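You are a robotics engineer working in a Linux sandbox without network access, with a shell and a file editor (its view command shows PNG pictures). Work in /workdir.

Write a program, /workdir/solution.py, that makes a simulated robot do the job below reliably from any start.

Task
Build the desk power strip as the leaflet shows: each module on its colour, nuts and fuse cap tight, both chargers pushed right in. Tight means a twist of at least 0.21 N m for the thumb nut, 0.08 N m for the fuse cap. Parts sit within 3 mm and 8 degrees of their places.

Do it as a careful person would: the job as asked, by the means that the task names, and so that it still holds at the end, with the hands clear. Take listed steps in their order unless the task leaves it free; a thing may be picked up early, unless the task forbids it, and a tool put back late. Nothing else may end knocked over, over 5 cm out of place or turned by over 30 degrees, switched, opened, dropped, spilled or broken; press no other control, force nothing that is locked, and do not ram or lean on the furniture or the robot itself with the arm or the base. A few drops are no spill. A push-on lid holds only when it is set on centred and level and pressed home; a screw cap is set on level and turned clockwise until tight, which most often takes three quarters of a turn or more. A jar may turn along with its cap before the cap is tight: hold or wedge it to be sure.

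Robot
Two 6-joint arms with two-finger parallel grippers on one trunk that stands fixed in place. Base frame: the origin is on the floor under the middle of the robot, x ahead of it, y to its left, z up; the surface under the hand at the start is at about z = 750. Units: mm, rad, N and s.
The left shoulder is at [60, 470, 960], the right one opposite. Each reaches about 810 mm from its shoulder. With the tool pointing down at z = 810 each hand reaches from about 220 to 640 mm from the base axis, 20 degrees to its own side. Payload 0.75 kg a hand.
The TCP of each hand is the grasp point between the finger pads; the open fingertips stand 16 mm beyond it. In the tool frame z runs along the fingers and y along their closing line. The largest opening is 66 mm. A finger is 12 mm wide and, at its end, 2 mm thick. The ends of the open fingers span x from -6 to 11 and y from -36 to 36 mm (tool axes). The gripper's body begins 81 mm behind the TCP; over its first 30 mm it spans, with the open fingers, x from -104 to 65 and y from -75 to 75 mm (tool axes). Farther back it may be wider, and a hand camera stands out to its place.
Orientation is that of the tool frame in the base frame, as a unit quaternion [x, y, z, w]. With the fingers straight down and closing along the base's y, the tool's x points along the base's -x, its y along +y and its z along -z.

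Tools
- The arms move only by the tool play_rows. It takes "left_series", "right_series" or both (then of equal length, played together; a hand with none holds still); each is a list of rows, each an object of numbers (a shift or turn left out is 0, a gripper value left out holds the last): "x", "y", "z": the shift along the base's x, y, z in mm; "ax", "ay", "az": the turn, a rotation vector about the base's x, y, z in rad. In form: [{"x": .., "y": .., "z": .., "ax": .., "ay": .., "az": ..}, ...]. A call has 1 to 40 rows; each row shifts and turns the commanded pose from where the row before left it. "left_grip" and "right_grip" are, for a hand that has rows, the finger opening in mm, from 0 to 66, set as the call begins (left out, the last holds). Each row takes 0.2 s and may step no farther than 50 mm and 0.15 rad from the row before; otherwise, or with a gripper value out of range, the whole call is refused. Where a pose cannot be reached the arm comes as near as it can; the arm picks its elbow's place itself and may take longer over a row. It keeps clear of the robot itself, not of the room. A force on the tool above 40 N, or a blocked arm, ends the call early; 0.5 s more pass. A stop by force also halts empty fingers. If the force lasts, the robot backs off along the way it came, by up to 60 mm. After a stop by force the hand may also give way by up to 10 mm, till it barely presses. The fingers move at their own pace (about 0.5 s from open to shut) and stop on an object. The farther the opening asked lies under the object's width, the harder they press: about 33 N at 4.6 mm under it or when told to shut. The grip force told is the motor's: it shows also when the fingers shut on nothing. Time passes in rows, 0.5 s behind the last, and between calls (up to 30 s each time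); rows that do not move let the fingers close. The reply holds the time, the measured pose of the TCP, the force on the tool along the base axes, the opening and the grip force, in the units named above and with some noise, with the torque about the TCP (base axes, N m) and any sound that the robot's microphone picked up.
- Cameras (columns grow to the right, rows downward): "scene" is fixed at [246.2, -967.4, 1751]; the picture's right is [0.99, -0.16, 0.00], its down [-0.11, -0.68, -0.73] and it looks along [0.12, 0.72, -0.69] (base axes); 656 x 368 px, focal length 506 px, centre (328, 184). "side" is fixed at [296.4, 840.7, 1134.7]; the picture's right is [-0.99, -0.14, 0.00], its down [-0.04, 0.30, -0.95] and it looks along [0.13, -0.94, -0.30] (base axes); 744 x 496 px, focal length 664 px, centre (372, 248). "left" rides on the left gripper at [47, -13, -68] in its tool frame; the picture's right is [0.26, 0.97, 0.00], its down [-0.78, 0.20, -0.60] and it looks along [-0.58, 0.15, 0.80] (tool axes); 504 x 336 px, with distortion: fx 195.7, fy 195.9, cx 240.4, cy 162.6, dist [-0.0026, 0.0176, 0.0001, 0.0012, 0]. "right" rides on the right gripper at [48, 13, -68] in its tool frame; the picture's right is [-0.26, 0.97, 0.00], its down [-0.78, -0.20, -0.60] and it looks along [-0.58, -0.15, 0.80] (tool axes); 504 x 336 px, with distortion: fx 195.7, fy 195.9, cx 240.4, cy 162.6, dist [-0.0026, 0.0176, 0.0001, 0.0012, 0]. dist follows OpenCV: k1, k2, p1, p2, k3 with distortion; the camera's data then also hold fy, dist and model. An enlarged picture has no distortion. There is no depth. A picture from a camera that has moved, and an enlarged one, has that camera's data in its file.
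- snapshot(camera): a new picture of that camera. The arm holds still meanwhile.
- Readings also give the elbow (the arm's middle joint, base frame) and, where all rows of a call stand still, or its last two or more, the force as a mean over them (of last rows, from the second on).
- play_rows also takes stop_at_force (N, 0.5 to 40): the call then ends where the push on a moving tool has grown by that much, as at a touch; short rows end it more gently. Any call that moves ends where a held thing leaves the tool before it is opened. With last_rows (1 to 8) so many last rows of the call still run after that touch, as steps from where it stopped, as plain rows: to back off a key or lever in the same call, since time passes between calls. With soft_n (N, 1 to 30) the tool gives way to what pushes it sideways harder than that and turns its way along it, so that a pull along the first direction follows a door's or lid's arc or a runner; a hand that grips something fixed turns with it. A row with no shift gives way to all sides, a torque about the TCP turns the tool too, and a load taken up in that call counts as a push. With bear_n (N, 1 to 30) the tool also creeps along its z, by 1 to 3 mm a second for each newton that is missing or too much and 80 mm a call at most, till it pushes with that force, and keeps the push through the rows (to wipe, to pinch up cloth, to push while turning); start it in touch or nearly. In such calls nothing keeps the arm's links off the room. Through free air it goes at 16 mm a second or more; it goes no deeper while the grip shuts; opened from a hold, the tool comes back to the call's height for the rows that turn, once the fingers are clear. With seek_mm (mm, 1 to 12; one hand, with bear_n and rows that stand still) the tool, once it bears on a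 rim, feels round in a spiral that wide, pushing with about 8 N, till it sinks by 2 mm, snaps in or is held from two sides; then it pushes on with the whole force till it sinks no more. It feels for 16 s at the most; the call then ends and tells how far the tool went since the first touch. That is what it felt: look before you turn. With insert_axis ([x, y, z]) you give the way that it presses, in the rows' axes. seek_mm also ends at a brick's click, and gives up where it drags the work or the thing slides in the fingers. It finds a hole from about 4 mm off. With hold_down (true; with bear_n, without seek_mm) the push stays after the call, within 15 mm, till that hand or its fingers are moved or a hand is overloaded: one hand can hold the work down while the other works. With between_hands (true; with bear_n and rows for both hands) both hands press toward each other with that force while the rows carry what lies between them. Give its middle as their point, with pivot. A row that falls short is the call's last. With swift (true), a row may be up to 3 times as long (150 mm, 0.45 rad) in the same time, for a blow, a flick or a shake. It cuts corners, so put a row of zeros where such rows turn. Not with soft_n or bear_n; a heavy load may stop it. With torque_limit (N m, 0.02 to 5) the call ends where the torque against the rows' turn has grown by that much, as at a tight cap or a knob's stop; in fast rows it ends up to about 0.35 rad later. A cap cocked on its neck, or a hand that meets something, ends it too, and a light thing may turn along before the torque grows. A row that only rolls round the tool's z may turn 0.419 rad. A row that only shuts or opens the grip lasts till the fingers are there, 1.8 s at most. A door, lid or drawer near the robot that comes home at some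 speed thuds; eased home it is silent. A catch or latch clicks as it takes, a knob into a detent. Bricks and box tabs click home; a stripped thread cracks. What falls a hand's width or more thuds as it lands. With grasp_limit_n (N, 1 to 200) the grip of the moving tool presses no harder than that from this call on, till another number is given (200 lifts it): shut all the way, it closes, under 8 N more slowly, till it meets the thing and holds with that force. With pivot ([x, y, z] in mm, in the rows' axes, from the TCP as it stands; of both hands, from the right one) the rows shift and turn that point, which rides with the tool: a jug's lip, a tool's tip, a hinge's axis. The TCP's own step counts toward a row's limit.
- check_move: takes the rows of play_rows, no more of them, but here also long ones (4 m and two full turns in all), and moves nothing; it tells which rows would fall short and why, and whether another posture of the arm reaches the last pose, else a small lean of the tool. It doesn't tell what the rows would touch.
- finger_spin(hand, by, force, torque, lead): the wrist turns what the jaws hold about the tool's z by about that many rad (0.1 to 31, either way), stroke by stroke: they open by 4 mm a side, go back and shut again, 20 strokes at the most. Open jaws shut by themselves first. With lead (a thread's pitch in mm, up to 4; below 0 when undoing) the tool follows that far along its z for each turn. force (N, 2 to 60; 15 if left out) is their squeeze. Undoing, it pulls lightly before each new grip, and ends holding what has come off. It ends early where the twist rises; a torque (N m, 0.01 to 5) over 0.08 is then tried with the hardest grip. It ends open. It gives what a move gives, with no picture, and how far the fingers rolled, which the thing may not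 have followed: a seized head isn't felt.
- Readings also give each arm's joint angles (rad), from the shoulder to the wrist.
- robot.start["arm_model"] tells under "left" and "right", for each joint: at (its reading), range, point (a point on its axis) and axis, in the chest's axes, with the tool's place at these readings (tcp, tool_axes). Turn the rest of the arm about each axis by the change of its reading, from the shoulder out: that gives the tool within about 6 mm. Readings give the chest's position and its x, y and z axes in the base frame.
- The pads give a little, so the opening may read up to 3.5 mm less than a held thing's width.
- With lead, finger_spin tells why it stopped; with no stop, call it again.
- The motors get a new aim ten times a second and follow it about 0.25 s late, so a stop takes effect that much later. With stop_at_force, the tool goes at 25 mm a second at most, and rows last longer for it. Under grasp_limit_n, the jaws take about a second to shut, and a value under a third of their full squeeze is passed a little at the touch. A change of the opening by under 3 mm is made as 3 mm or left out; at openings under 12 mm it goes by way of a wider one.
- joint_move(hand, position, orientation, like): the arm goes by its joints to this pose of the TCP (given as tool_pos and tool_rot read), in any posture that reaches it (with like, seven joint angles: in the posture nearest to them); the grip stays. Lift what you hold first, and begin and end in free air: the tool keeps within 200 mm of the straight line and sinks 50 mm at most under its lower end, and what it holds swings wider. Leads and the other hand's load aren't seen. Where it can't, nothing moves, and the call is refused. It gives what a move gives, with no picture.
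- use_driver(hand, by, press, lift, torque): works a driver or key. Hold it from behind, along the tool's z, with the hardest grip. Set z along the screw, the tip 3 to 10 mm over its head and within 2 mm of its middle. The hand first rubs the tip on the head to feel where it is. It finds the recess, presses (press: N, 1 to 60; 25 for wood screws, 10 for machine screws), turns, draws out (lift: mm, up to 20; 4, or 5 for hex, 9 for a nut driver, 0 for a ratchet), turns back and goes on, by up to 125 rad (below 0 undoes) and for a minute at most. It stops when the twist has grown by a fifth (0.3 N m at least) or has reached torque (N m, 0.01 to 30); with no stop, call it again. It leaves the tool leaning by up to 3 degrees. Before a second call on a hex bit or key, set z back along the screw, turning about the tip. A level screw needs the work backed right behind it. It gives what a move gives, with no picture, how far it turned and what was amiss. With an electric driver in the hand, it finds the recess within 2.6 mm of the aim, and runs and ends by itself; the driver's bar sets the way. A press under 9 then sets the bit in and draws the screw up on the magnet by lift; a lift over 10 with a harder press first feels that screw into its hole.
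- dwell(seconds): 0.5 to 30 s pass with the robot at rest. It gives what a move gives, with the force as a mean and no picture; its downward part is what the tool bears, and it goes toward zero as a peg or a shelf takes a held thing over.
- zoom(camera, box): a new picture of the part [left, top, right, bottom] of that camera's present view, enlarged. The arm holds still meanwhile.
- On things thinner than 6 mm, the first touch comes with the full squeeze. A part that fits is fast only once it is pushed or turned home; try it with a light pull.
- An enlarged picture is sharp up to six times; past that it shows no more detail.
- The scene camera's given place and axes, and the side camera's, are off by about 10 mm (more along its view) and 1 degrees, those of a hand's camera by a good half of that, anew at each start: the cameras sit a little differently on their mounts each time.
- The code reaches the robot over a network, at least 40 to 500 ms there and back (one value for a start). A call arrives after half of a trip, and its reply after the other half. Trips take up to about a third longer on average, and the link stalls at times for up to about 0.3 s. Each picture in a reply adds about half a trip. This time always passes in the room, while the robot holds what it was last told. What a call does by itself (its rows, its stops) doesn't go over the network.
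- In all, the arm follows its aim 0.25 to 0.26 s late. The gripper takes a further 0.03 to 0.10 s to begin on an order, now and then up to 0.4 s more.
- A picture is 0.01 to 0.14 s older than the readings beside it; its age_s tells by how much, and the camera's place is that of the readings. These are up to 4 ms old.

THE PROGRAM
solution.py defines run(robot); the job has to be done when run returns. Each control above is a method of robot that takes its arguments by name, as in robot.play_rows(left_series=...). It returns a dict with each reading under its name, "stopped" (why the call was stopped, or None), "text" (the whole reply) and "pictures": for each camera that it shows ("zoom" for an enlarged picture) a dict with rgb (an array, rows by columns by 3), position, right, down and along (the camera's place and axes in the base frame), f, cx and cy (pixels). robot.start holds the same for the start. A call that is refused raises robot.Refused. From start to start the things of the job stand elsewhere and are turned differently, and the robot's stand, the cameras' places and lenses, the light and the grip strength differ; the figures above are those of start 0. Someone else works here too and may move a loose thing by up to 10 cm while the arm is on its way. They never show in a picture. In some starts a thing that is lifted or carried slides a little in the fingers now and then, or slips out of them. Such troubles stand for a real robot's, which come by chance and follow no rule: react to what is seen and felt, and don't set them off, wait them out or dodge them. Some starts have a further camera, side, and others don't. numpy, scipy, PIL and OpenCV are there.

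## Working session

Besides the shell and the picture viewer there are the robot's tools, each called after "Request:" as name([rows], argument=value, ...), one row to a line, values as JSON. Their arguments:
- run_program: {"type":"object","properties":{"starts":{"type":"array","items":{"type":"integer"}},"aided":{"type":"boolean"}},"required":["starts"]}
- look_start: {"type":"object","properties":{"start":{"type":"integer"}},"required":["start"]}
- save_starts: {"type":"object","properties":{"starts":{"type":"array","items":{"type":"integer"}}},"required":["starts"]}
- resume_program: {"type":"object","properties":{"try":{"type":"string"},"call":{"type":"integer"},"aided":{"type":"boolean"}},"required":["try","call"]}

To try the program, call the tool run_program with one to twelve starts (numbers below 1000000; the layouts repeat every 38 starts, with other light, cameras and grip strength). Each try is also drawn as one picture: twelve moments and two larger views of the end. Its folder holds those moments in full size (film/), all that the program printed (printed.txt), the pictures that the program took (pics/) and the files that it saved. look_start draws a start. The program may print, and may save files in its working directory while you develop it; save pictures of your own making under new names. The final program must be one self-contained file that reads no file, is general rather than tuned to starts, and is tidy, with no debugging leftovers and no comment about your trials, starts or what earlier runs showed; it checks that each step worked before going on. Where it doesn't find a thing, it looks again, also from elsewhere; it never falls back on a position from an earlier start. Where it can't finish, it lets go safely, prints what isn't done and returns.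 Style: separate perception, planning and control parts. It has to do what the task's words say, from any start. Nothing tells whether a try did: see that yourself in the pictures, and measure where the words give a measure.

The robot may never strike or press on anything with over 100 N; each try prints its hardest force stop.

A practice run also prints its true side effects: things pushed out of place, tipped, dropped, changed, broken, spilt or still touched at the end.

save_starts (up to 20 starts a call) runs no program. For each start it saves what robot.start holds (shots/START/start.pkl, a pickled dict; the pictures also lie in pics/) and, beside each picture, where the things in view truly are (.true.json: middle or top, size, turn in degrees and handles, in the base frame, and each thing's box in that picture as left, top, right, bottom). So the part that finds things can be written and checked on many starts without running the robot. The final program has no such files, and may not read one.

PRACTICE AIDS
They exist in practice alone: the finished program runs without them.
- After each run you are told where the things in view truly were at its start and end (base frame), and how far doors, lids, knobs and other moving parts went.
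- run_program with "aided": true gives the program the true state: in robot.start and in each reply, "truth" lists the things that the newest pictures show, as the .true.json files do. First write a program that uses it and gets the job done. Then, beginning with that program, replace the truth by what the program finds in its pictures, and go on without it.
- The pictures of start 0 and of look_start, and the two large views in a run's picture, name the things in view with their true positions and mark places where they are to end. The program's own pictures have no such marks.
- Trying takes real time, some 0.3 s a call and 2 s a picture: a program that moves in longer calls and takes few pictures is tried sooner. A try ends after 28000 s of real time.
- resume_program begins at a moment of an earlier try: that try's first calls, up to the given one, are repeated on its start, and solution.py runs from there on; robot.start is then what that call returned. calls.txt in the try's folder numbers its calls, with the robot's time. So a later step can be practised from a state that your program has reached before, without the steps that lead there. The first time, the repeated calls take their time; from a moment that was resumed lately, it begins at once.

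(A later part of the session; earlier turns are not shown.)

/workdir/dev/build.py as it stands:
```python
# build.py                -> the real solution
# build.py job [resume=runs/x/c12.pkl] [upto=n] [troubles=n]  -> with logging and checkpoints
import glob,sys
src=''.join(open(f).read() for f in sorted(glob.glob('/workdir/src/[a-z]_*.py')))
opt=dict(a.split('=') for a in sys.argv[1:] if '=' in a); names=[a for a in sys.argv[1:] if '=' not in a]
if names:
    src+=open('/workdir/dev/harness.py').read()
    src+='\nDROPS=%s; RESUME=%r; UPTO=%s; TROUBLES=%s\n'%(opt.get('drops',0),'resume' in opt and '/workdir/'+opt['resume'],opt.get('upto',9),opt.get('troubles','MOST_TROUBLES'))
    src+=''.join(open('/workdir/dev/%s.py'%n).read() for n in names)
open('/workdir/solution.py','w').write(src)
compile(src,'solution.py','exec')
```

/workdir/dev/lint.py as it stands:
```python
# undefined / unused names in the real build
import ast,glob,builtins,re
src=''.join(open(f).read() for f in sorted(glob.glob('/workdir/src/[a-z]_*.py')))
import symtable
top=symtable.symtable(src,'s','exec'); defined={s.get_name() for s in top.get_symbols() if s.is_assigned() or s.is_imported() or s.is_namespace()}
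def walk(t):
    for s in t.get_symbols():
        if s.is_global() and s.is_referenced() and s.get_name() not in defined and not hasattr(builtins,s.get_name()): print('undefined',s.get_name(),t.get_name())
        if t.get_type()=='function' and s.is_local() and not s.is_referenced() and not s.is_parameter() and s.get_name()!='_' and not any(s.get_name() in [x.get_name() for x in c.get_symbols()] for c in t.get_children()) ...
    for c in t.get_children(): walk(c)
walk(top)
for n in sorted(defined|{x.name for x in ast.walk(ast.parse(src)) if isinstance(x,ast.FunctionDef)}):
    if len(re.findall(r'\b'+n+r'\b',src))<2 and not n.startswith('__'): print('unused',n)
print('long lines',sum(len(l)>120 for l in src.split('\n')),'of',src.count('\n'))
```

```bash
cd /workdir; ls; wc -l src/*.py; cat dev/job.py
```

```text
dev
dev.txt
pics
runs
shots
solution.py
src
src_032
start0
   125 src/a_geom.py
   156 src/b_shape.py
    83 src/c_arm.py
   275 src/d_kit.py
   286 src/e_vision.py
   160 src/f_rig.py
   348 src/g_find.py
    91 src/h_world.py
   214 src/i_plan.py
    82 src/j_stance.py
   202 src/k_hand.py
   132 src/m_cell.py
    53 src/n_survey.py
   271 src/o_look.py
   102 src/p_handle.py
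   277 src/q_fit.py
   133 src/z_run.py
  2990 total


# ---- logging and checkpoints round the real job
D57=np.array((1,1,1,57.3,57.3,57.3)); G=globals(); SPY=[None]
def N(): return SPY[0].n if SPY[0] else 0
def name_of(shape): return next((k for k,v in SHAPES.items() if v is shape),'strip')
def shot(view,shape,T,others,tag):
    im=(255*(view.rgb[...,::-1]/255.)**0.6).astype(np.uint8).copy()
    for p in view.project(visible_edges(view,shape,T,others)[0]):
        if abs(p).max()<5000: cv2.circle(im,tuple(np.round(p*4).astype(int)),2,(255,0,255),-1,cv2.LINE_AA,2)
    os.makedirs('o',exist_ok=True); cv2.imwrite(f'o/{view.n:04d}_{tag}.jpg',im)
def wrap_fn(owner,name,after=None,before=None):
    f=G[name] if owner is None else getattr(owner,name)
    def g(*a,**k):
        if before: before(*a,**k)
        r=f(*a,**k)
        if after: after(r,*a,**k)
        return r
    if owner is None: G[name]=g
    else: setattr(owner,name,g)
View.n=0
def _pic(v,*a,**k): v.n=N()
wrap_fn(Cell,'picture',_pic)
def _track(f,shape,T,views,sigma,spread,sweep,others=(),centre=None,axes=None,**k):
    c=pose(shape.centre if centre is None else centre); who=sys._getframe(2).f_code.co_name
    log(N(),' ',who,name_of(shape),'+'.join(v.camera[0] for v in views),'d',(difference(f.pose@c,T@c)*D57).round(1),'sup %.2f'%f.support,f.count)
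    for v in views[:2]: shot(v,shape,f.pose,others,name_of(shape).replace(' ','')+('' if v is views[0] else '2'))
wrap_fn(None,'track',_track)
def _fit(f,shape,T,views,sigma,reach,others=(),centre=None,*a,**k):
    who=sys._getframe(2).f_code.co_name
    if who in('sight_strip','sight_fitted'):
        c=pose(shape.centre if centre is None else centre)
        log(N(),' ',who,name_of(shape),views[0].camera[0],'d',(difference(f.pose@c,T@c)*D57).round(1)[:3],'sup %.2f'%f.support,f.count); shot(views[0],shape,f.pose,others,'m'+name_of(shape).replace(' ',''))
wrap_fn(None,'fit_pose',_fit)
def _ident(s,kind,point,views,board,others,seats=(),lyings=None):
    if lyings: return
    usual=sys._getframe(2).f_code.co_name=='close_look'
    if s.pose is not None:
        log(N(),'  inspect' if usual else '  cand',kind,'score %.2f'%s.score,apply(inverse(board),apply(s.pose,SHAPES[kind].centre)).round(0),'tilt %.0f'%(tilt_of(s.pose)/DEG))
        for v in views*usual: shot(v,SHAPES[kind],s.pose,others,'i')
wrap_fn(None,'identify',_ident)
wrap_fn(None,'find_parts',lambda r,kinds,views,board,o:log(N(),'  found',len(r),'of',len(kinds),[(s.kind,round(float(s.score),2),apply(inverse(board),apply(s.pose,SHAPES[s.kind].centre)).astype(int).tolist(),int(tilt_of(s.pose)/DEG)) for s in r]))
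wrap_fn(None,'hollowness',lambda r,*a:r is not None and log(N(),'  hollow %.2f'%r))
wrap_fn(None,'pocket_places',lambda r,*a:log('pockets',r==POCKETS))
def _plan(r,cell,part,spare):
    log(N(),'PLAN',part.kind,MARGINS.index(spare),apply(inverse(cell.board.pose),part.middle).astype(int),r and ' '.join('%s:%s%.0f/w%.0f'%(s.action,s.side[0],180-tilt_of(s.pose@s.grasp.tool)/DEG,s.grasp.width) for s in r))
wrap_fn(None,'plan_for',_plan)
def _rows(r,link,name,**k):
    if r['stopped'] or 'heard' in r['text']: log(N(),'  STOP',(r['stopped'] or '')[:110],[l for l in r['text'].split('\n') if 'heard' in l])
wrap_fn(Link,'call',_rows)
wrap_fn(Hand,'arrive',lambda r,h,g,w:sys._getframe(2).f_code.co_name!='turn_once' and w<5 and log(N(),'  arrive',(difference(h.pose,g)*D57).round(1)))
wrap_fn(Hand,'shut_on',lambda r,h,w:(not r or sys._getframe(2).f_code.co_name!='turn_once') and log(N(),'  shut',h.side,w,h.opening,h.reading('grip_force')))
def _go(r,s,height,*a):
    T=inverse(s.goal(0))@s.hand.pose@s.hand.grip
    log(N(),'  go %.1f'%height,'at',T[:3,3].round(1),(rotvec(T)*57.3).round(1),'off %.1f'%s.place()[0],'Fz',s.hand.reading('ft_force')[2])
wrap_fn(Insertion,'go',_go)
wrap_fn(Insertion,'plug_in',lambda r,s:(_go(r,s,-2),log(N(),'  plugged',r)))
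wrap_fn(Insertion,'rub_in',before=lambda s:log(N(),'  RUB'))
wrap_fn(Insertion,'feel_in',lambda r,s,f:_go(r,s,-1))
wrap_fn(Insertion,'look',lambda r,s:_go(r,s,0))
wrap_fn(Insertion,'post_witness',lambda r,s:log(N(),'  witness',s.witness and (apply(s.witness.pose,s.cell.rig.mount(s.witness.side)[:3,3])-s.mouth(s.far)).round(0)))
wrap_fn(Screwing,'run',before=lambda s:log(N(),'SCREW',s.part.kind,s.stroke.side,'lean %.0f'%(180-tilt_of(s.grasp.tool)/DEG),'%.1f rad'%(s.stroke.first-s.stroke.last)))
wrap_fn(Screwing,'hold_down',lambda r,s:log(N(),'  hold',apply(inverse(s.cell.housing.pose),apply(s.cell.other(s.hand).pose,FINGERTIP)).round(1),'lean %.0f'%(180-tilt_of(s.cell.other(s.hand).pose)/DEG),s.cell.other(s.hand).reading('ft_force')))
wrap_fn(Screwing,'sweep',lambda r,s,end,pitch=0,**k:k and log(N(),'  turned %.2f'%(s.stroke.first-s.spin()),'z %.1f'%s.part.seat[2],'tool off',(difference(s.hand.pose,s.tool(s.spin()))*D57).round(1),'open',s.hand.opening,'twist %.2f'%Screwing_twist(s)))
Screwing_twist=Screwing.twist; TW=[]
wrap_fn(Screwing,'twist',lambda r,s:TW.append(round(r,2)))
wrap_fn(Screwing,'cinch',lambda r,s:log(N(),'  cinch',s.is_tight(),TW,s.hand.opening,s.hand.reading('grip_force')),lambda s:TW.clear())
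wrap_fn(None,'fuse_in_stand',lambda r,T,views,o:log(N(),'  stood %.2f'%r.score,difference(r.pose,T)[:3].round(1)))
wrap_fn(None,'banding',lambda r,*a:sys._getframe(3).f_code.co_name!='identify' and log(N(),'  banding %.2f'%r))
wrap_fn(None,'sight_from_side',lambda r,c,p,e,*a:log(N(),'  side',p.kind,e,r is not None and (p.seat+r).round(1)))
wrap_fn(None,'find_leaflet',lambda r,*a:log('leaflet',r is not None))
for _n in ('set_down','close_look','locate','search','relocate_long','confirm','hand_over','lay'): wrap_fn(None,_n,before=lambda *a,_n=_n:log(N(),_n.upper().replace('CLOSE_LOOK','INSPECT'),getattr(a[1],'kind','')))
_print=print
def print(*a,**k):
    if 'file' not in k: log(N(),'PRINT',*a)
    _print(*a,**k)
def _checkpoint(cell,parts):
    cell.first_views=[]
    for v in cell.frames.values(): v.rgb=None; v.tints={}
    save('c%d'%N(),(cell,N()))
wrap_fn(None,'advance',before=_checkpoint)
# fault injection, for development only
if DROPS:
    CH=[None]; _travel=Cell.travel
    def travel(cell,hand,goal,**k):
        part=hand.load
        if CH[0] is None: CH[0]=np.random.default_rng(int(abs(cell.board.pose[0,3])*1000))
        if part and part.sure and not hasattr(part,'dropped') and sys._getframe(1).f_code.co_name=='run':
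            part.dropped=True
            if CH[0].random()<DROPS/100*(0.6 if part.kind in POCKETS else 0.5 if part.kind=='cover' else 1.3):
                way=free_way(hand.side,hand.joints,joints_for(hand.side,goal),hand.bodies,cell.obstacles(hand))
                if way:
                    hand.follow(way[:max(1,int(len(way)*min(1,CH[0].uniform(0.25,1.1))))],30.0)
                    log(N(),'DROP',part.kind,apply(inverse(cell.board.pose),apply(hand.pose@hand.grip,part.shape.centre)).round(0))
                    hand.set_opening(hand.width+7,3)
        return _travel(cell,hand,goal,**k)
    Cell.travel=travel
    _build,_is_done=build,is_done
    def is_done(part): return _is_done(part) or hasattr(part,'skipped')
    def build(cell):
        while due(cell):
            try: _build(cell)
            except Trouble as t:
                print('SKIP',t)
                for p in due(cell)[1]:
                    if cell.holder(p): set_down(cell,cell.holder(p))
                    p.skipped=True
def _truth(cell,kind):
    tr=SPY[0].last or []
    for t in (tr.get('things',[]) if isinstance(tr,dict) else tr):
        if isinstance(t,dict) and 'centre' in t and 'tilt' in t and t.get('name','').endswith(kind):
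            log(N(),'    true',t['name'],apply(inverse(cell.board.pose),np.array(t['centre'],float)).round(0),'tilt',t['tilt'])
wrap_fn(None,'adopt',before=lambda cell,part,s:(log(N(),'ADOPT %.2f'%s.score,s.pose is not None and (apply(inverse(cell.board.pose),apply(s.pose,part.shape.centre)).round(0),int(tilt_of(s.pose)/DEG))),_truth(cell,part.kind)))
_run=run
def run(robot):
    spy=SPY[0]=Spy(robot); t0=time.process_time()
    if RESUME:
        cell,spy.n=load(RESUME,spy); cell.link.robot=spy
        class Made:
            def __new__(c,r): return cell
        G['Cell']=Made; G['survey']=lambda c:None; G['take_stock']=lambda c,v:None
    G['LEAFLET_STEPS']=LEAFLET_STEPS[:UPTO]; G['MOST_TROUBLES']=TROUBLES
    _run(spy)
    _print('calls',spy.n,'cpu %.0f'%(time.process_time()-t0))
```

```bash
cd /workdir; export OMP_NUM_THREADS=1; python3 dev/build.py; python3 dev/lint.py | grep -v "unused local"; cat dev/t22.py; ls runs | tail -20
```

```text
long lines 6 of 2990
exec(open('/workdir/dev/lib.py').read())
KINDS={'cover frame':'cover','thumb nut':'nut','phone charger':'charger','fuse cap':'cap'}
_f=fuse_in_stand
def fuse_in_stand(*a):
    r=_f(*a); print('stood %.2f'%r.score,end=' '); return r
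for i in map(int,sys.argv[1:]):
    cell,views,_=load(glob.glob(f'/workdir/runs/0[12][68]_start{i}/survey.pkl')[0])
    for v in views: cell.rig.place(v); v.tints={}
    cell.housing.seat=cell.board.seat=None; cell.leaflet=Part('leaflet')
    t=time.time(); take_stock(cell,views); t=time.time()-t
    th=things(i); h=[t for t in th if t['name']=='strip housing'][0]; D=cell.housing.pose@inverse(flat_pose(*h['centre'][:2],756,yaw_of(cell.housing.pose))@pose((3.5,0,0)))
    out=[]
    for p in cell.parts:
        if p.pose is None: out.append(p.kind+' MISSING'); continue
        c=[norm(apply(D,t['centre'])-p.middle) for t in th if KINDS.get(t['name'],t['name'])==p.kind]
        e=min(c) if c else -1
        if e>5 or not p.sure and p.kind!='cap': out.append('%s e%.0f %s'%(p.kind,e,p.sure))
    print(i,'%.0fs'%t,cell.pockets==POCKETS,out,flush=True)
031_start12
031_start2
031_start5
031_start7
032_start39
032_start40
032_start43
032_start49
032_start50
032_start51
032_start52
032_start54
032_start61
032_start65
032_start73
032_start74
033_start52
033_start54
033_start78
033_start81
```

```bash
cd /workdir; export OMP_NUM_THREADS=1; (python3 dev/t22.py 1 2 3 5 12 16 17 > /tmp/t22a.txt 2>&1 &) ; (python3 dev/t22.py 19 20 27 29 31 36 37 > /tmp/t22b.txt 2>&1 &); cat src/m_cell.py src/n_survey.py src/o_look.py
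```

```text
# ======================================================================================
# The work cell: both hands, the cameras, and what is known of the room.
# ======================================================================================

class Cell:
    def __init__(self, robot):
        self.link = Link(robot)
        self.rig = Rig(robot.start)
        self.hands = {side: Hand(side, self.link, self.rig) for side in SIDES}
        self.fixed_cameras = [name for name in ("scene", "side") if name in robot.start["pictures"]]
        self.first_views = [self.rig.view(picture, name, robot.start)
                            for name, picture in robot.start["pictures"].items() if name in Rig.BLOCKS]
        self.frames = {view.camera: view for view in self.first_views}
        self.board, self.housing, self.leaflet = Part("board"), Part("housing"), Part("leaflet")
        self.parts, self.pockets = [], {}
        self.explored = False

    def other(self, hand):
        return self.hands[OTHER[hand.side]]

    def nearer_hand(self, point):
        """The hand that is nearer to a point, unless only the other is empty."""
        return min(self.hands.values(), key=lambda hand: (hand.load is not None, norm(SHOULDER[hand.side] - point)))

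    def fitted(self):
        return [part for part in self.parts if part.seat is not None]

    def free_seats(self, kind):
        """The places along the housing that still lack a part of this kind."""
        mate = FITTINGS[kind].mate
        xs = [0.0] if kind == "cover" else [-STUD_X, STUD_X] if kind == "nut" else self.pockets[mate or kind]
        return [x for x in xs if not any(part.kind == kind and abs(part.seat[0] - x) < 10 for part in self.fitted())]

    def seat_poses(self, kind):
        """The poses in which the hands leave a part of this kind in its free seats."""
        return [self.housing.pose @ pose((x, 0, FITTINGS[kind].left)) for x in self.free_seats(kind)]

    def settle(self, part, x, height):
        """Notes that a part has gone into its seat at this place along the housing, and a screw part how far."""
        fitting = FITTINGS[part.kind]
        height = np.clip(height, fitting.rest, fitting.left) if part.kind in THREADS else fitting.rest
        part.seat, part.sure = np.array([x, 0, height]), True
        self.move_housing(self.housing.pose)

    def unseat(self, part):
        """Notes that a part is not where its seat was thought to be."""
        part.seat, part.sure, part.tight, self.housing.sure = None, False, False, False

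    def strip(self, *but):
        """The housing with what is fitted to it, as one shape."""
        shape = Shape()
        shape.join(self.housing.shape, np.zeros(3))
        for part in self.fitted():
            if part not in but:
                shape.join(part.shape, part.seat)
        return shape

    def move_housing(self, T):
        self.housing.pose = flat_pose(T[0, 3], T[1, 3], BOARD_Z, yaw_of(T))
        for part in self.fitted():
            part.pose = self.housing.pose @ pose(part.seat)

    def let_fall(self, part):
        """Takes a part that has left a hand to lie on whatever is under it."""
        relief = Relief(part.middle, self.things(part), self.board.pose)
        part.pose = shifted(part.pose, np.minimum(relief.let_down(part.kind, part.pose, np.zeros((1, 3)))[0], 0))

    def holder(self, part):
        return next((hand for hand in self.hands.values() if hand.load is part), None)

    def things(self, *but):
        """The bodies of the kit where they are, but for these parts."""
        for hand in self.hands.values():
            if hand.load:
                hand.load.pose = hand.pose @ hand.grip
        return [part.body for part in [self.board, self.housing, self.leaflet] + self.parts
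                if part.pose is not None and part not in but]

    def room(self):
        """What the hands must keep clear of besides the kit and the arms."""
        shapes = [TABLE, BACKDROP] + [LEAFLET] * (self.leaflet.pose is None) + [UNEXPLORED] * (not self.explored)
        return [(shape, self.board.pose) for shape in shapes] + [TRUNK]

    def obstacles(self, hand, *but):
        other = self.other(hand)
        return (self.room() + self.things(hand.load, *but) + [FEET[other.side]]
                + arm_bodies(other.side, other.joints, other.opening))

    def detour(self, hand, goal):
        """The shifts of a way's ends that make a small load go along in front of the strip and not over it."""
        if not hand.load or hand.load.kind == "cover":
            return np.zeros((2, 3))
        ends = apply(inverse(self.housing.pose), [apply(T @ hand.grip, hand.load.shape.centre) for T in (hand.pose, goal)])
        return -np.outer(np.maximum(ends[:, 1] + 80, 0), self.housing.pose[:3, 1]) * (np.ptp(ends[:, 0]) > 40)

    def travel(self, hand, goal, **options):
        """Takes a hand through free air to a pose."""
        way = free_way(hand.side, hand.joints, joints_for(hand.side, goal), hand.bodies, self.obstacles(hand),
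                       self.detour(hand, goal))
        if way is None:
            raise Trouble(f"no free way for the {hand.side} hand")
        stopped = hand.follow(way, 30.0 if hand.load else 42.0, **options)
        if stopped:
            raise Trouble(f"the {hand.side} hand was stopped on its way: {stopped}")

    def park(self, hand):
        """Takes a hand out of the other's way."""
        goal = pose((340, OUTWARD[hand.side] * 490, 1010), DOWN)
        if norm(hand.pose[:3, 3] - goal[:3, 3]) > 30:
            self.travel(hand, goal)

    def picture(self, camera, points=None):
        """A new view from a camera: the whole of it, or enlarged to take in the points."""
        if points is None:
            picture = self.link.call("snapshot", camera=camera)["pictures"][camera]
        else:
            frame = copy.copy(self.frames[camera])
            if camera in SIDES:
                frame.pose = self.hands[camera].pose @ self.rig.mount(camera)
            else:
                self.rig.place(frame)
            pixels = np.clip(frame.project(points), 0, frame.size)
            size = frame.size * np.clip((np.ptp(pixels, axis=0) / frame.size).max(), 1 / 6, 1)
            corner = np.clip((pixels.min(0) + pixels.max(0) - size) / 2, 0, frame.size - size)
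            box = [int(edge) for edge in np.r_[corner, corner + size]]
            picture = self.link.call("zoom", camera=camera, box=box)["pictures"]["zoom"]
        view = self.rig.view(picture, camera, self.link.readings)
        if camera in SIDES:
            self.hands[camera].read_joints = view.joints[camera]
        return view


# ======================================================================================
# The survey: look at the board from many sides and learn what the readings are off by.
# ======================================================================================

# Where to look (along the board toward the hand's own end, across it), from how far,
# and the tool's roll, lean and sideways lean in degrees.
SURVEY = ((120, 20, 320, 0, -10, 0), (330, 60, 290, 45, 0, 0), (330, 60, 260, -55, 15, 0),
          (220, 60, 230, -110, 10, 20), (60, -70, 270, -70, 0, 0), (20, 35, 270, 0, 40, 0),
          (-30, -50, 280, 50, 15, 0), (110, 35, 220, 105, 20, -20), (300, 70, 250, 100, -10, 10),
          (170, 35, 210, 10, 0, -25), (150, 35, 220, -30, 30, 25))


def survey(cell):
    """Calibrates the rig on the board and the housing, and returns the views that were taken."""
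    rig, locks, views = cell.rig, [], []
    cell.board.pose = rough_board(cell.first_views)

    def lock(view):
        sure = sum(other.camera == view.camera for other, _ in locks) > 2 or view.camera not in SIDES
        found = lock_on_kit(view, cell.board.pose, (4 if sure else 9) * DEG)
        if found is not None:
            locks.append((view, found))
            cell.board.pose = rig.agree_with(locks, cell.board.pose)

    for view in sorted(cell.first_views, key=lambda view: view.camera in SIDES):
        lock(view)
    for side in ("right", "left"):
        hand, sign = cell.hands[side], OUTWARD[side]
        cell.park(cell.other(hand))
        for along, across, distance, roll, lean, sideways in SURVEY:
            target = apply(cell.board.pose, (-sign * along, across, 20))
            attitude = ahead_of(side, target) @ pose(rotation=leaned(sign * roll, lean, sign * sideways))
            goal = drawn_in(side, attitude @ watching(rig.mount(side), distance), 25.0)
            if strain(side, goal) < np.inf and clearance(hand.bodies(joints_for(side, goal)), cell.obstacles(hand)) > 15:
                cell.travel(hand, goal)
                views.append(cell.picture(side))
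                lock(views[-1])
        if sum(view.camera == side for view, _ in locks) < 5:
            raise Trouble(f"the {side} hand's camera did not make out the board")
    cell.park(cell.hands["left"])
    corners = [(x, y, 0) for x in (-500, 500) for y in (-200, 240)]
    for camera in cell.fixed_cameras:
        views.append(cell.picture(camera, apply(cell.board.pose, corners)))
        lock(views[-1])
    cell.housing.pose = cell.board.pose @ pose(ON_BOARD["housing"])
    for reach in (7, 5, 3.5, 2.5, 2.5):
        support = rig.adjust(views, [cell.board, cell.housing], reach)
    if support < 0.5:
        raise Trouble("the pictures do not agree on the board")
    cell.housing.sure = True
    return views


# ======================================================================================
# Looking: the hands carry their cameras about to keep what is known of the kit up to date.
# ======================================================================================

KIT = [kind for kind, xs in POCKETS.items() for _ in xs] + ["cover", "nut", "nut", "fuse", "cap", "charger", "charger"]
CLOSE, WIDE = (180, 230, 300, 380, 480), (280, 340, 420)
ON_BOARD_SIGMA, STRIP_SIGMA = (3, 3, 0.8, 0.01, 0.01, 0.08), (2, 2, 1.5, 0.003, 0.003, 0.01)
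FAINTLY_SEEN, SEEN, WELL_SEEN = 0.37, 0.48, 0.62


def all_round(elevation):
    return [direction(heading * DEG, elevation * DEG) for heading in range(0, 360, 20)]


def post(cell, hand, point, wishes, distances, screens, keep_off=()):
    """Takes an empty hand to where its camera sees a point. Tells whether there is such a place."""
    obstacles = cell.obstacles(hand) + [(UNEXPLORED, cell.board.pose), *keep_off]
    goal = vantage(hand.side, cell.rig.mount(hand.side), point, wishes, distances, obstacles, screens)
    if goal is not None:
        if hand.opening < OPEN - 4:
            hand.set_opening(OPEN)
        cell.travel(hand, goal)
    return goal is not None


def glance(cell, point, wishes, radius, but):
    """A view of so much around a point, taken by the nearer hand."""
    hand = cell.nearer_hand(point)
    cell.park(cell.other(hand))
    if not post(cell, hand, point, wishes, CLOSE if radius < 120 else WIDE, cell.things(but)):
        raise Trouble("there is no place to look from")
    view = cell.picture(hand.side, around(point, radius))
    view.jitter = 3e-3
    return view


def two_glances(cell, point, radius, but):
    """Two views of a point from different sides."""
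    first = glance(cell, point, all_round(58), radius, but)
    heading = math.atan2(*(first.eye - point)[1::-1])
    beside = [direction(heading + turned * DEG, 52 * DEG) for turned in (-150, -110, -75, 75, 110, 150)]
    return [first, glance(cell, point, beside, radius, but)]


def note(cell, part, sighting):
    """Takes a sighting as a part's pose; it is sure if the part is well seen lying flat."""
    flat = laid_flat(part.kind, sighting.pose, cell.board.pose)
    part.pose = trued(part.kind, sighting.pose) if flat is None else flat
    part.sure = flat is not None and sighting.score > WELL_SEEN and part.kind != "cap"


def take_stock(cell, views):
    """Finds the leaflet, the pockets' colours and all the parts in the survey's views."""
    leaflet = find_leaflet(views, cell.board.pose, [cell.housing.body])
    cell.leaflet.pose = None if leaflet is None else leaflet @ pose(-5 * EY)
    cell.pockets = pocket_places([view for view in views if view.camera in SIDES], cell.housing.pose)
    cell.parts = [Part(kind) for kind in KIT]
    cover, fuse = (cell.parts[KIT.index(kind)] for kind in ("cover", "fuse"))
    cover.pose = cell.board.pose @ pose(ON_BOARD["cover"])
    cover.sure = find_long(cell, cover, best_views(views, cover.middle, [], 5), 20, 0.06)
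    fuse.pose = stands("fuse", cell.board.pose)[0]
    fuse.sure = fuse_in_stand(fuse.pose, best_views(views, fuse.middle, [], 4), cell.things(cell.board, fuse)).score > SEEN
    loose = [part for part in cell.parts if part.pose is None]
    for sighting in find_parts([part.kind for part in loose], views, cell.board.pose, cell.things(cell.board)):
        note(cell, next(part for part in loose if part.kind == sighting.kind and part.pose is None), sighting)
    cell.explored = True


def find_long(cell, part, views, spread, sweep):
    """Finds the housing or the cover, lying flat within so far of where it was. Tells whether it did."""
    strip = part is cell.housing
    shape, others = (cell.strip(), cell.things(part, *cell.fitted())) if strip else (part.shape, cell.things(part))
    start = flat_pose(*part.pose[:2, 3], BOARD_Z, yaw_of(part.pose))
    fit = track(shape, start, views, (4, 4, 0.5, 0.002, 0.002, 0.02), spread, sweep, others)
    if fit.support > SEEN and strip:
        cell.move_housing(fit.pose)
    elif fit.support > SEEN:
        part.pose = fit.pose
    return fit.support > SEEN


def relocate_long(cell, part):
    """Looks at the housing or the cover from both ends and finds it anew."""
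    views = [glance(cell, apply(part.pose, (x, 0, 70)), all_round(70), 300, part) for x in (-130, 130)]
    part.sure = any(find_long(cell, part, views, *scope) for scope in ((20, 0.06), (60, 0.2), (120, 0.6)))
    if not part.sure:
        raise Trouble(f"the {part.kind} is not to be found")


def seat_taken(cell, kind, T):
    """The place along the housing of the free seat in which a part at this pose has come to rest, if any."""
    fitting, in_housing = FITTINGS[kind], inverse(cell.housing.pose) @ T @ symmetries(kind, 30)
    for x, S in itertools.product(cell.free_seats(kind), in_housing):
        highest = fitting.left if kind in THREADS else fitting.rest
        if norm(S[:2, 3] - (x, 0)) < 4 and norm(rotvec(S)) < 0.28 and fitting.rest - 4 < S[2, 3] < highest + 3:
            return x
    return None


def close_look(cell, part, middle):
    """The sighting of a part near a point, from two close views that have it in their middle."""
    others, board = cell.things(cell.board, part), cell.board.pose
    for _ in range(2):
        views = two_glances(cell, middle, 62, part)
        sighting = identify(part.kind, middle, views, board, others, cell.seat_poses(part.kind))
        aim, middle = middle, middle if sighting.pose is None else apply(sighting.pose, part.shape.centre)
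        if sighting.score < 0.4 or norm(middle - aim) < 22:
            break
    return sighting


def adopt(cell, part, sighting):
    """Takes a close sighting as a part's pose if it is good enough. The part may have fallen into its seat."""
    if sighting.score < 0.53 or likelihood(sighting, cell.board.pose) < 0.58:
        return
    x = seat_taken(cell, part.kind, sighting.pose)
    if x is not None:
        return cell.settle(part, x, sighting.pose[2, 3] - BOARD_Z)
    note(cell, part, sighting)
    if part.kind == "cap":
        ends = [unit(sign * part.pose[:3, 2] + 0.9 * EZ) for sign in (-1, 1) if sign * part.pose[2, 2] > -0.7]
        views = [glance(cell, part.middle, [end], 35, part) for end in ends]
        T = cap_right_way(part.pose, views, cell.things(cell.board, part))
        if T is None:
            raise Trouble("the cap's open end is not to be made out")
        part.pose = trued("cap", T)
    part.sure = True


def search(cell, part, point, radius, sightings):
    """Looks for a part round a point, and adds to the sightings a close one of whatever else may be it."""
    board, cell.explored = cell.board.pose, False
    try:
        views = two_glances(cell, point, radius, part)
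    finally:
        cell.explored = True
    for guess in find_lost(part.kind, views, board, cell.things(cell.board, part), cell.seat_poses(part.kind))[:3]:
        middle = apply(guess.pose, part.shape.centre)
        if all(likelihood(seen, board) < BEYOND_DOUBT
               and (seen.score < 0.4 or norm(apply(seen.pose, part.shape.centre) - middle) > 10) for seen in sightings):
            sightings.append(close_look(cell, part, middle))


def locate(cell, part):
    """Makes sure of a loose part's pose: at its last place, round about, or anywhere on the board.

    The oftener the part has been sought, the surer a sighting has to be to end the search.
    """
    if part.kind == "cover":
        return relocate_long(cell, part)
    board, sightings = cell.board.pose, []
    regions = [(apply(board, (x, y, 40)), 170) for x, y in itertools.product((110, -110, 330, -330), (-60, 120))]
    if part.pose is not None:
        regions.sort(key=lambda region: norm(region[0] - part.middle))
        regions.insert(0, (np.r_[part.middle[:2], BOARD_Z + 40], 135))
        sightings.append(close_look(cell, part, part.middle))
    enough = 0.75
    for point, radius in regions:
        if any(likelihood(seen, board) > enough for seen in sightings):
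            break
        search(cell, part, point, radius, sightings)
        enough = min(0.64 + 0.05 * part.searches, 0.75)
    part.searches += 1
    if sightings:
        adopt(cell, part, max(sightings, key=lambda seen: likelihood(seen, board)))
    if not part.sure:
        raise Trouble(f"the {part.kind} is not to be found")


def field_of(part, tool):
    """What a picture has to take in of a part that a hand at this pose is to hold."""
    if part.kind == "cover":
        return around(apply(tool, PAD), 110)
    return around(part.middle, part.shape.radius + 22)


def borne_out(fit, expected, point, near):
    """Whether a fit is to be believed. It needs less support if it leaves a point near its expected place."""
    return fit.support > (FAINTLY_SEEN if norm(apply(fit.pose, point) - apply(expected, point)) < near else SEEN)


def sight_loose(cell, hand, part, grasp):
    """Follows a part that lies before the hand."""
    view = cell.picture(hand.side, field_of(part, part.pose @ grasp.tool))
    others, board = cell.things(part), cell.board.pose
    if part.kind == "fuse" and norm(part.middle - apply(stands("fuse", board)[0], part.shape.centre)) < 7:
        upright = pose(part.middle - part.shape.centre, board[:3, :3])
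        fit = track(SHAPES["stood fuse"], upright, [view], (3, 3, 1, 0.01, 0.01, 0.01), 10, 0.0,
                    cell.things(part, cell.board))
        score, T = fit.support, shifted(part.pose, apply(fit.pose, part.shape.centre) - part.middle)
    else:
        flat = laid_flat(part.kind, part.pose, board)
        sigma = (3, 3, 1.5, 0.04, 0.04, 0.08) if flat is None else ON_BOARD_SIGMA
        sweep = 0.0 if part.kind in ROUND and abs(part.pose[2, 2]) > 0.95 else 8 / part.shape.radius
        fit = track(part.shape, part.pose, [view], sigma, 14, sweep, others, apply(grasp.tool, PAD))
        score, T = credit(part.kind, fit, [view], others), unspun(part.kind, fit.pose, part.pose)
        if flat is not None:
            middle, rest = apply(T, part.shape.centre), apply(flat, part.shape.centre)[2]
            excess = middle[2] - np.clip(middle[2], rest - 1.5, rest + 1.5)
            T = shifted(T, (middle - view.eye) * excess / (view.eye[2] - middle[2]))
    if score < SEEN:
        part.sure = False
        raise Trouble(f"the {part.kind} is not where it was")
    part.pose = T


def sight_load(cell, hand, views=None):
    """Follows the part that a hand holds, as far as it shows: it may have slid and turned between the pads."""
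    part = hand.load
    others, margin = cell.things(part), min(1.5, hand.width / 25)
    views = views or [cell.picture(hand.side, field_of(part, hand.pose))]
    tool = cell.rig.tool(views[0], hand.side)
    before = tool @ hand.grip
    if sum(len(visible_edges(view, part.shape, before, others, margin)[0]) for view in views) < 25:
        return
    fit = track(part.shape, before, views, (2, 2, 1, 0.03, 0.03, 0.06), 9, 0.25, others,
                apply(inverse(hand.grip), PAD), tool[:3, [2, 0, 1]], margin=margin)
    part.sure = borne_out(fit, before, part.shape.centre, 3.0)
    if not part.sure:
        raise Trouble(f"the {part.kind} is not in the fingers as it was")
    hand.grip = inverse(tool) @ unspun(part.kind, fit.pose, before)


def sight_strip(cell, view, x, mate=None, but=None, axes=np.eye(3)):
    """The housing's pose as a view shows it at this place along it, true to the mate there; or None."""
    loose = cell.things(cell.housing, *[part for part in cell.fitted() if part is not but])
    fit = track(cell.strip(but), cell.housing.pose, [view], STRIP_SIGMA, 14, 0.04, loose, (x, 0, 45), axes)
    if not borne_out(fit, cell.housing.pose, np.array((x, 0, 45)), 6.0):
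        return None
    if mate is None:
        return fit.pose
    at = pose((x, 0, 0 if mate == "stud" else POCKET_FLOOR))
    screens = [(part.shape, fit.pose @ pose(part.seat)) for part in cell.fitted()
               if part is not but and norm(part.seat - at[:3, 3]) > 5]
    near = fit_pose(SHAPES[mate], fit.pose @ at, [view], (0.7, 0.7, 0.3, 0.002, 0.002, 0.005), 1.5,
                    loose + screens, (0, 0, 55 - at[2, 3]))
    return near.pose @ inverse(at) if near.support > SEEN else fit.pose


def sight_fitted(cell, view, part, play=1.0):
    """A fitted part's shift off its seat as the view shows it, or None if the part isn't seen there."""
    frame = sight_strip(cell, view, part.seat[0], but=part)
    if frame is None:
        return None
    cell.move_housing(frame)
    others = [(cell.strip(part), frame)] + cell.things(cell.housing, *cell.fitted())
    fit = fit_pose(part.shape, frame @ pose(part.seat), [view], (0.6, 0.6, play, 0.004, 0.004, 0.01), 1 + play, others)
    seen = credit(part.kind, fit, [view], others) > SEEN
    return apply(inverse(frame), fit.pose[:3, 3]) - part.seat if seen else None


def sight_from_side(cell, part, elevation, play=1.0):
    """A fitted part's shift off its seat, seen from the first of three sides that shows it; or None."""
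    point = apply(part.pose, part.shape.centre * (1, 1, 1.4))
    for heading in (180, 90, 270):
        wishes = [direction((heading + turned) * DEG, elevation * DEG) for turned in (-30, 0, 30)]
        off = sight_fitted(cell, glance(cell, point, wishes, 110 if part.kind == "cover" else 55, part), part, play)
        if off is not None:
            return off
    return None


def confirm(cell, part):
    """Makes sure that a fitted part is in its seat. If it isn't, it counts as loose again."""
    off = sight_from_side(cell, part, 45, 3.0 if part.kind in THREADS else 1.0)
    if off is None or abs(off[2]) > 3 and part.kind not in THREADS:
        cell.unseat(part)
        raise Trouble(f"the {part.kind} does not sit right")
    cell.settle(part, part.seat[0], part.seat[2] + off[2])
```

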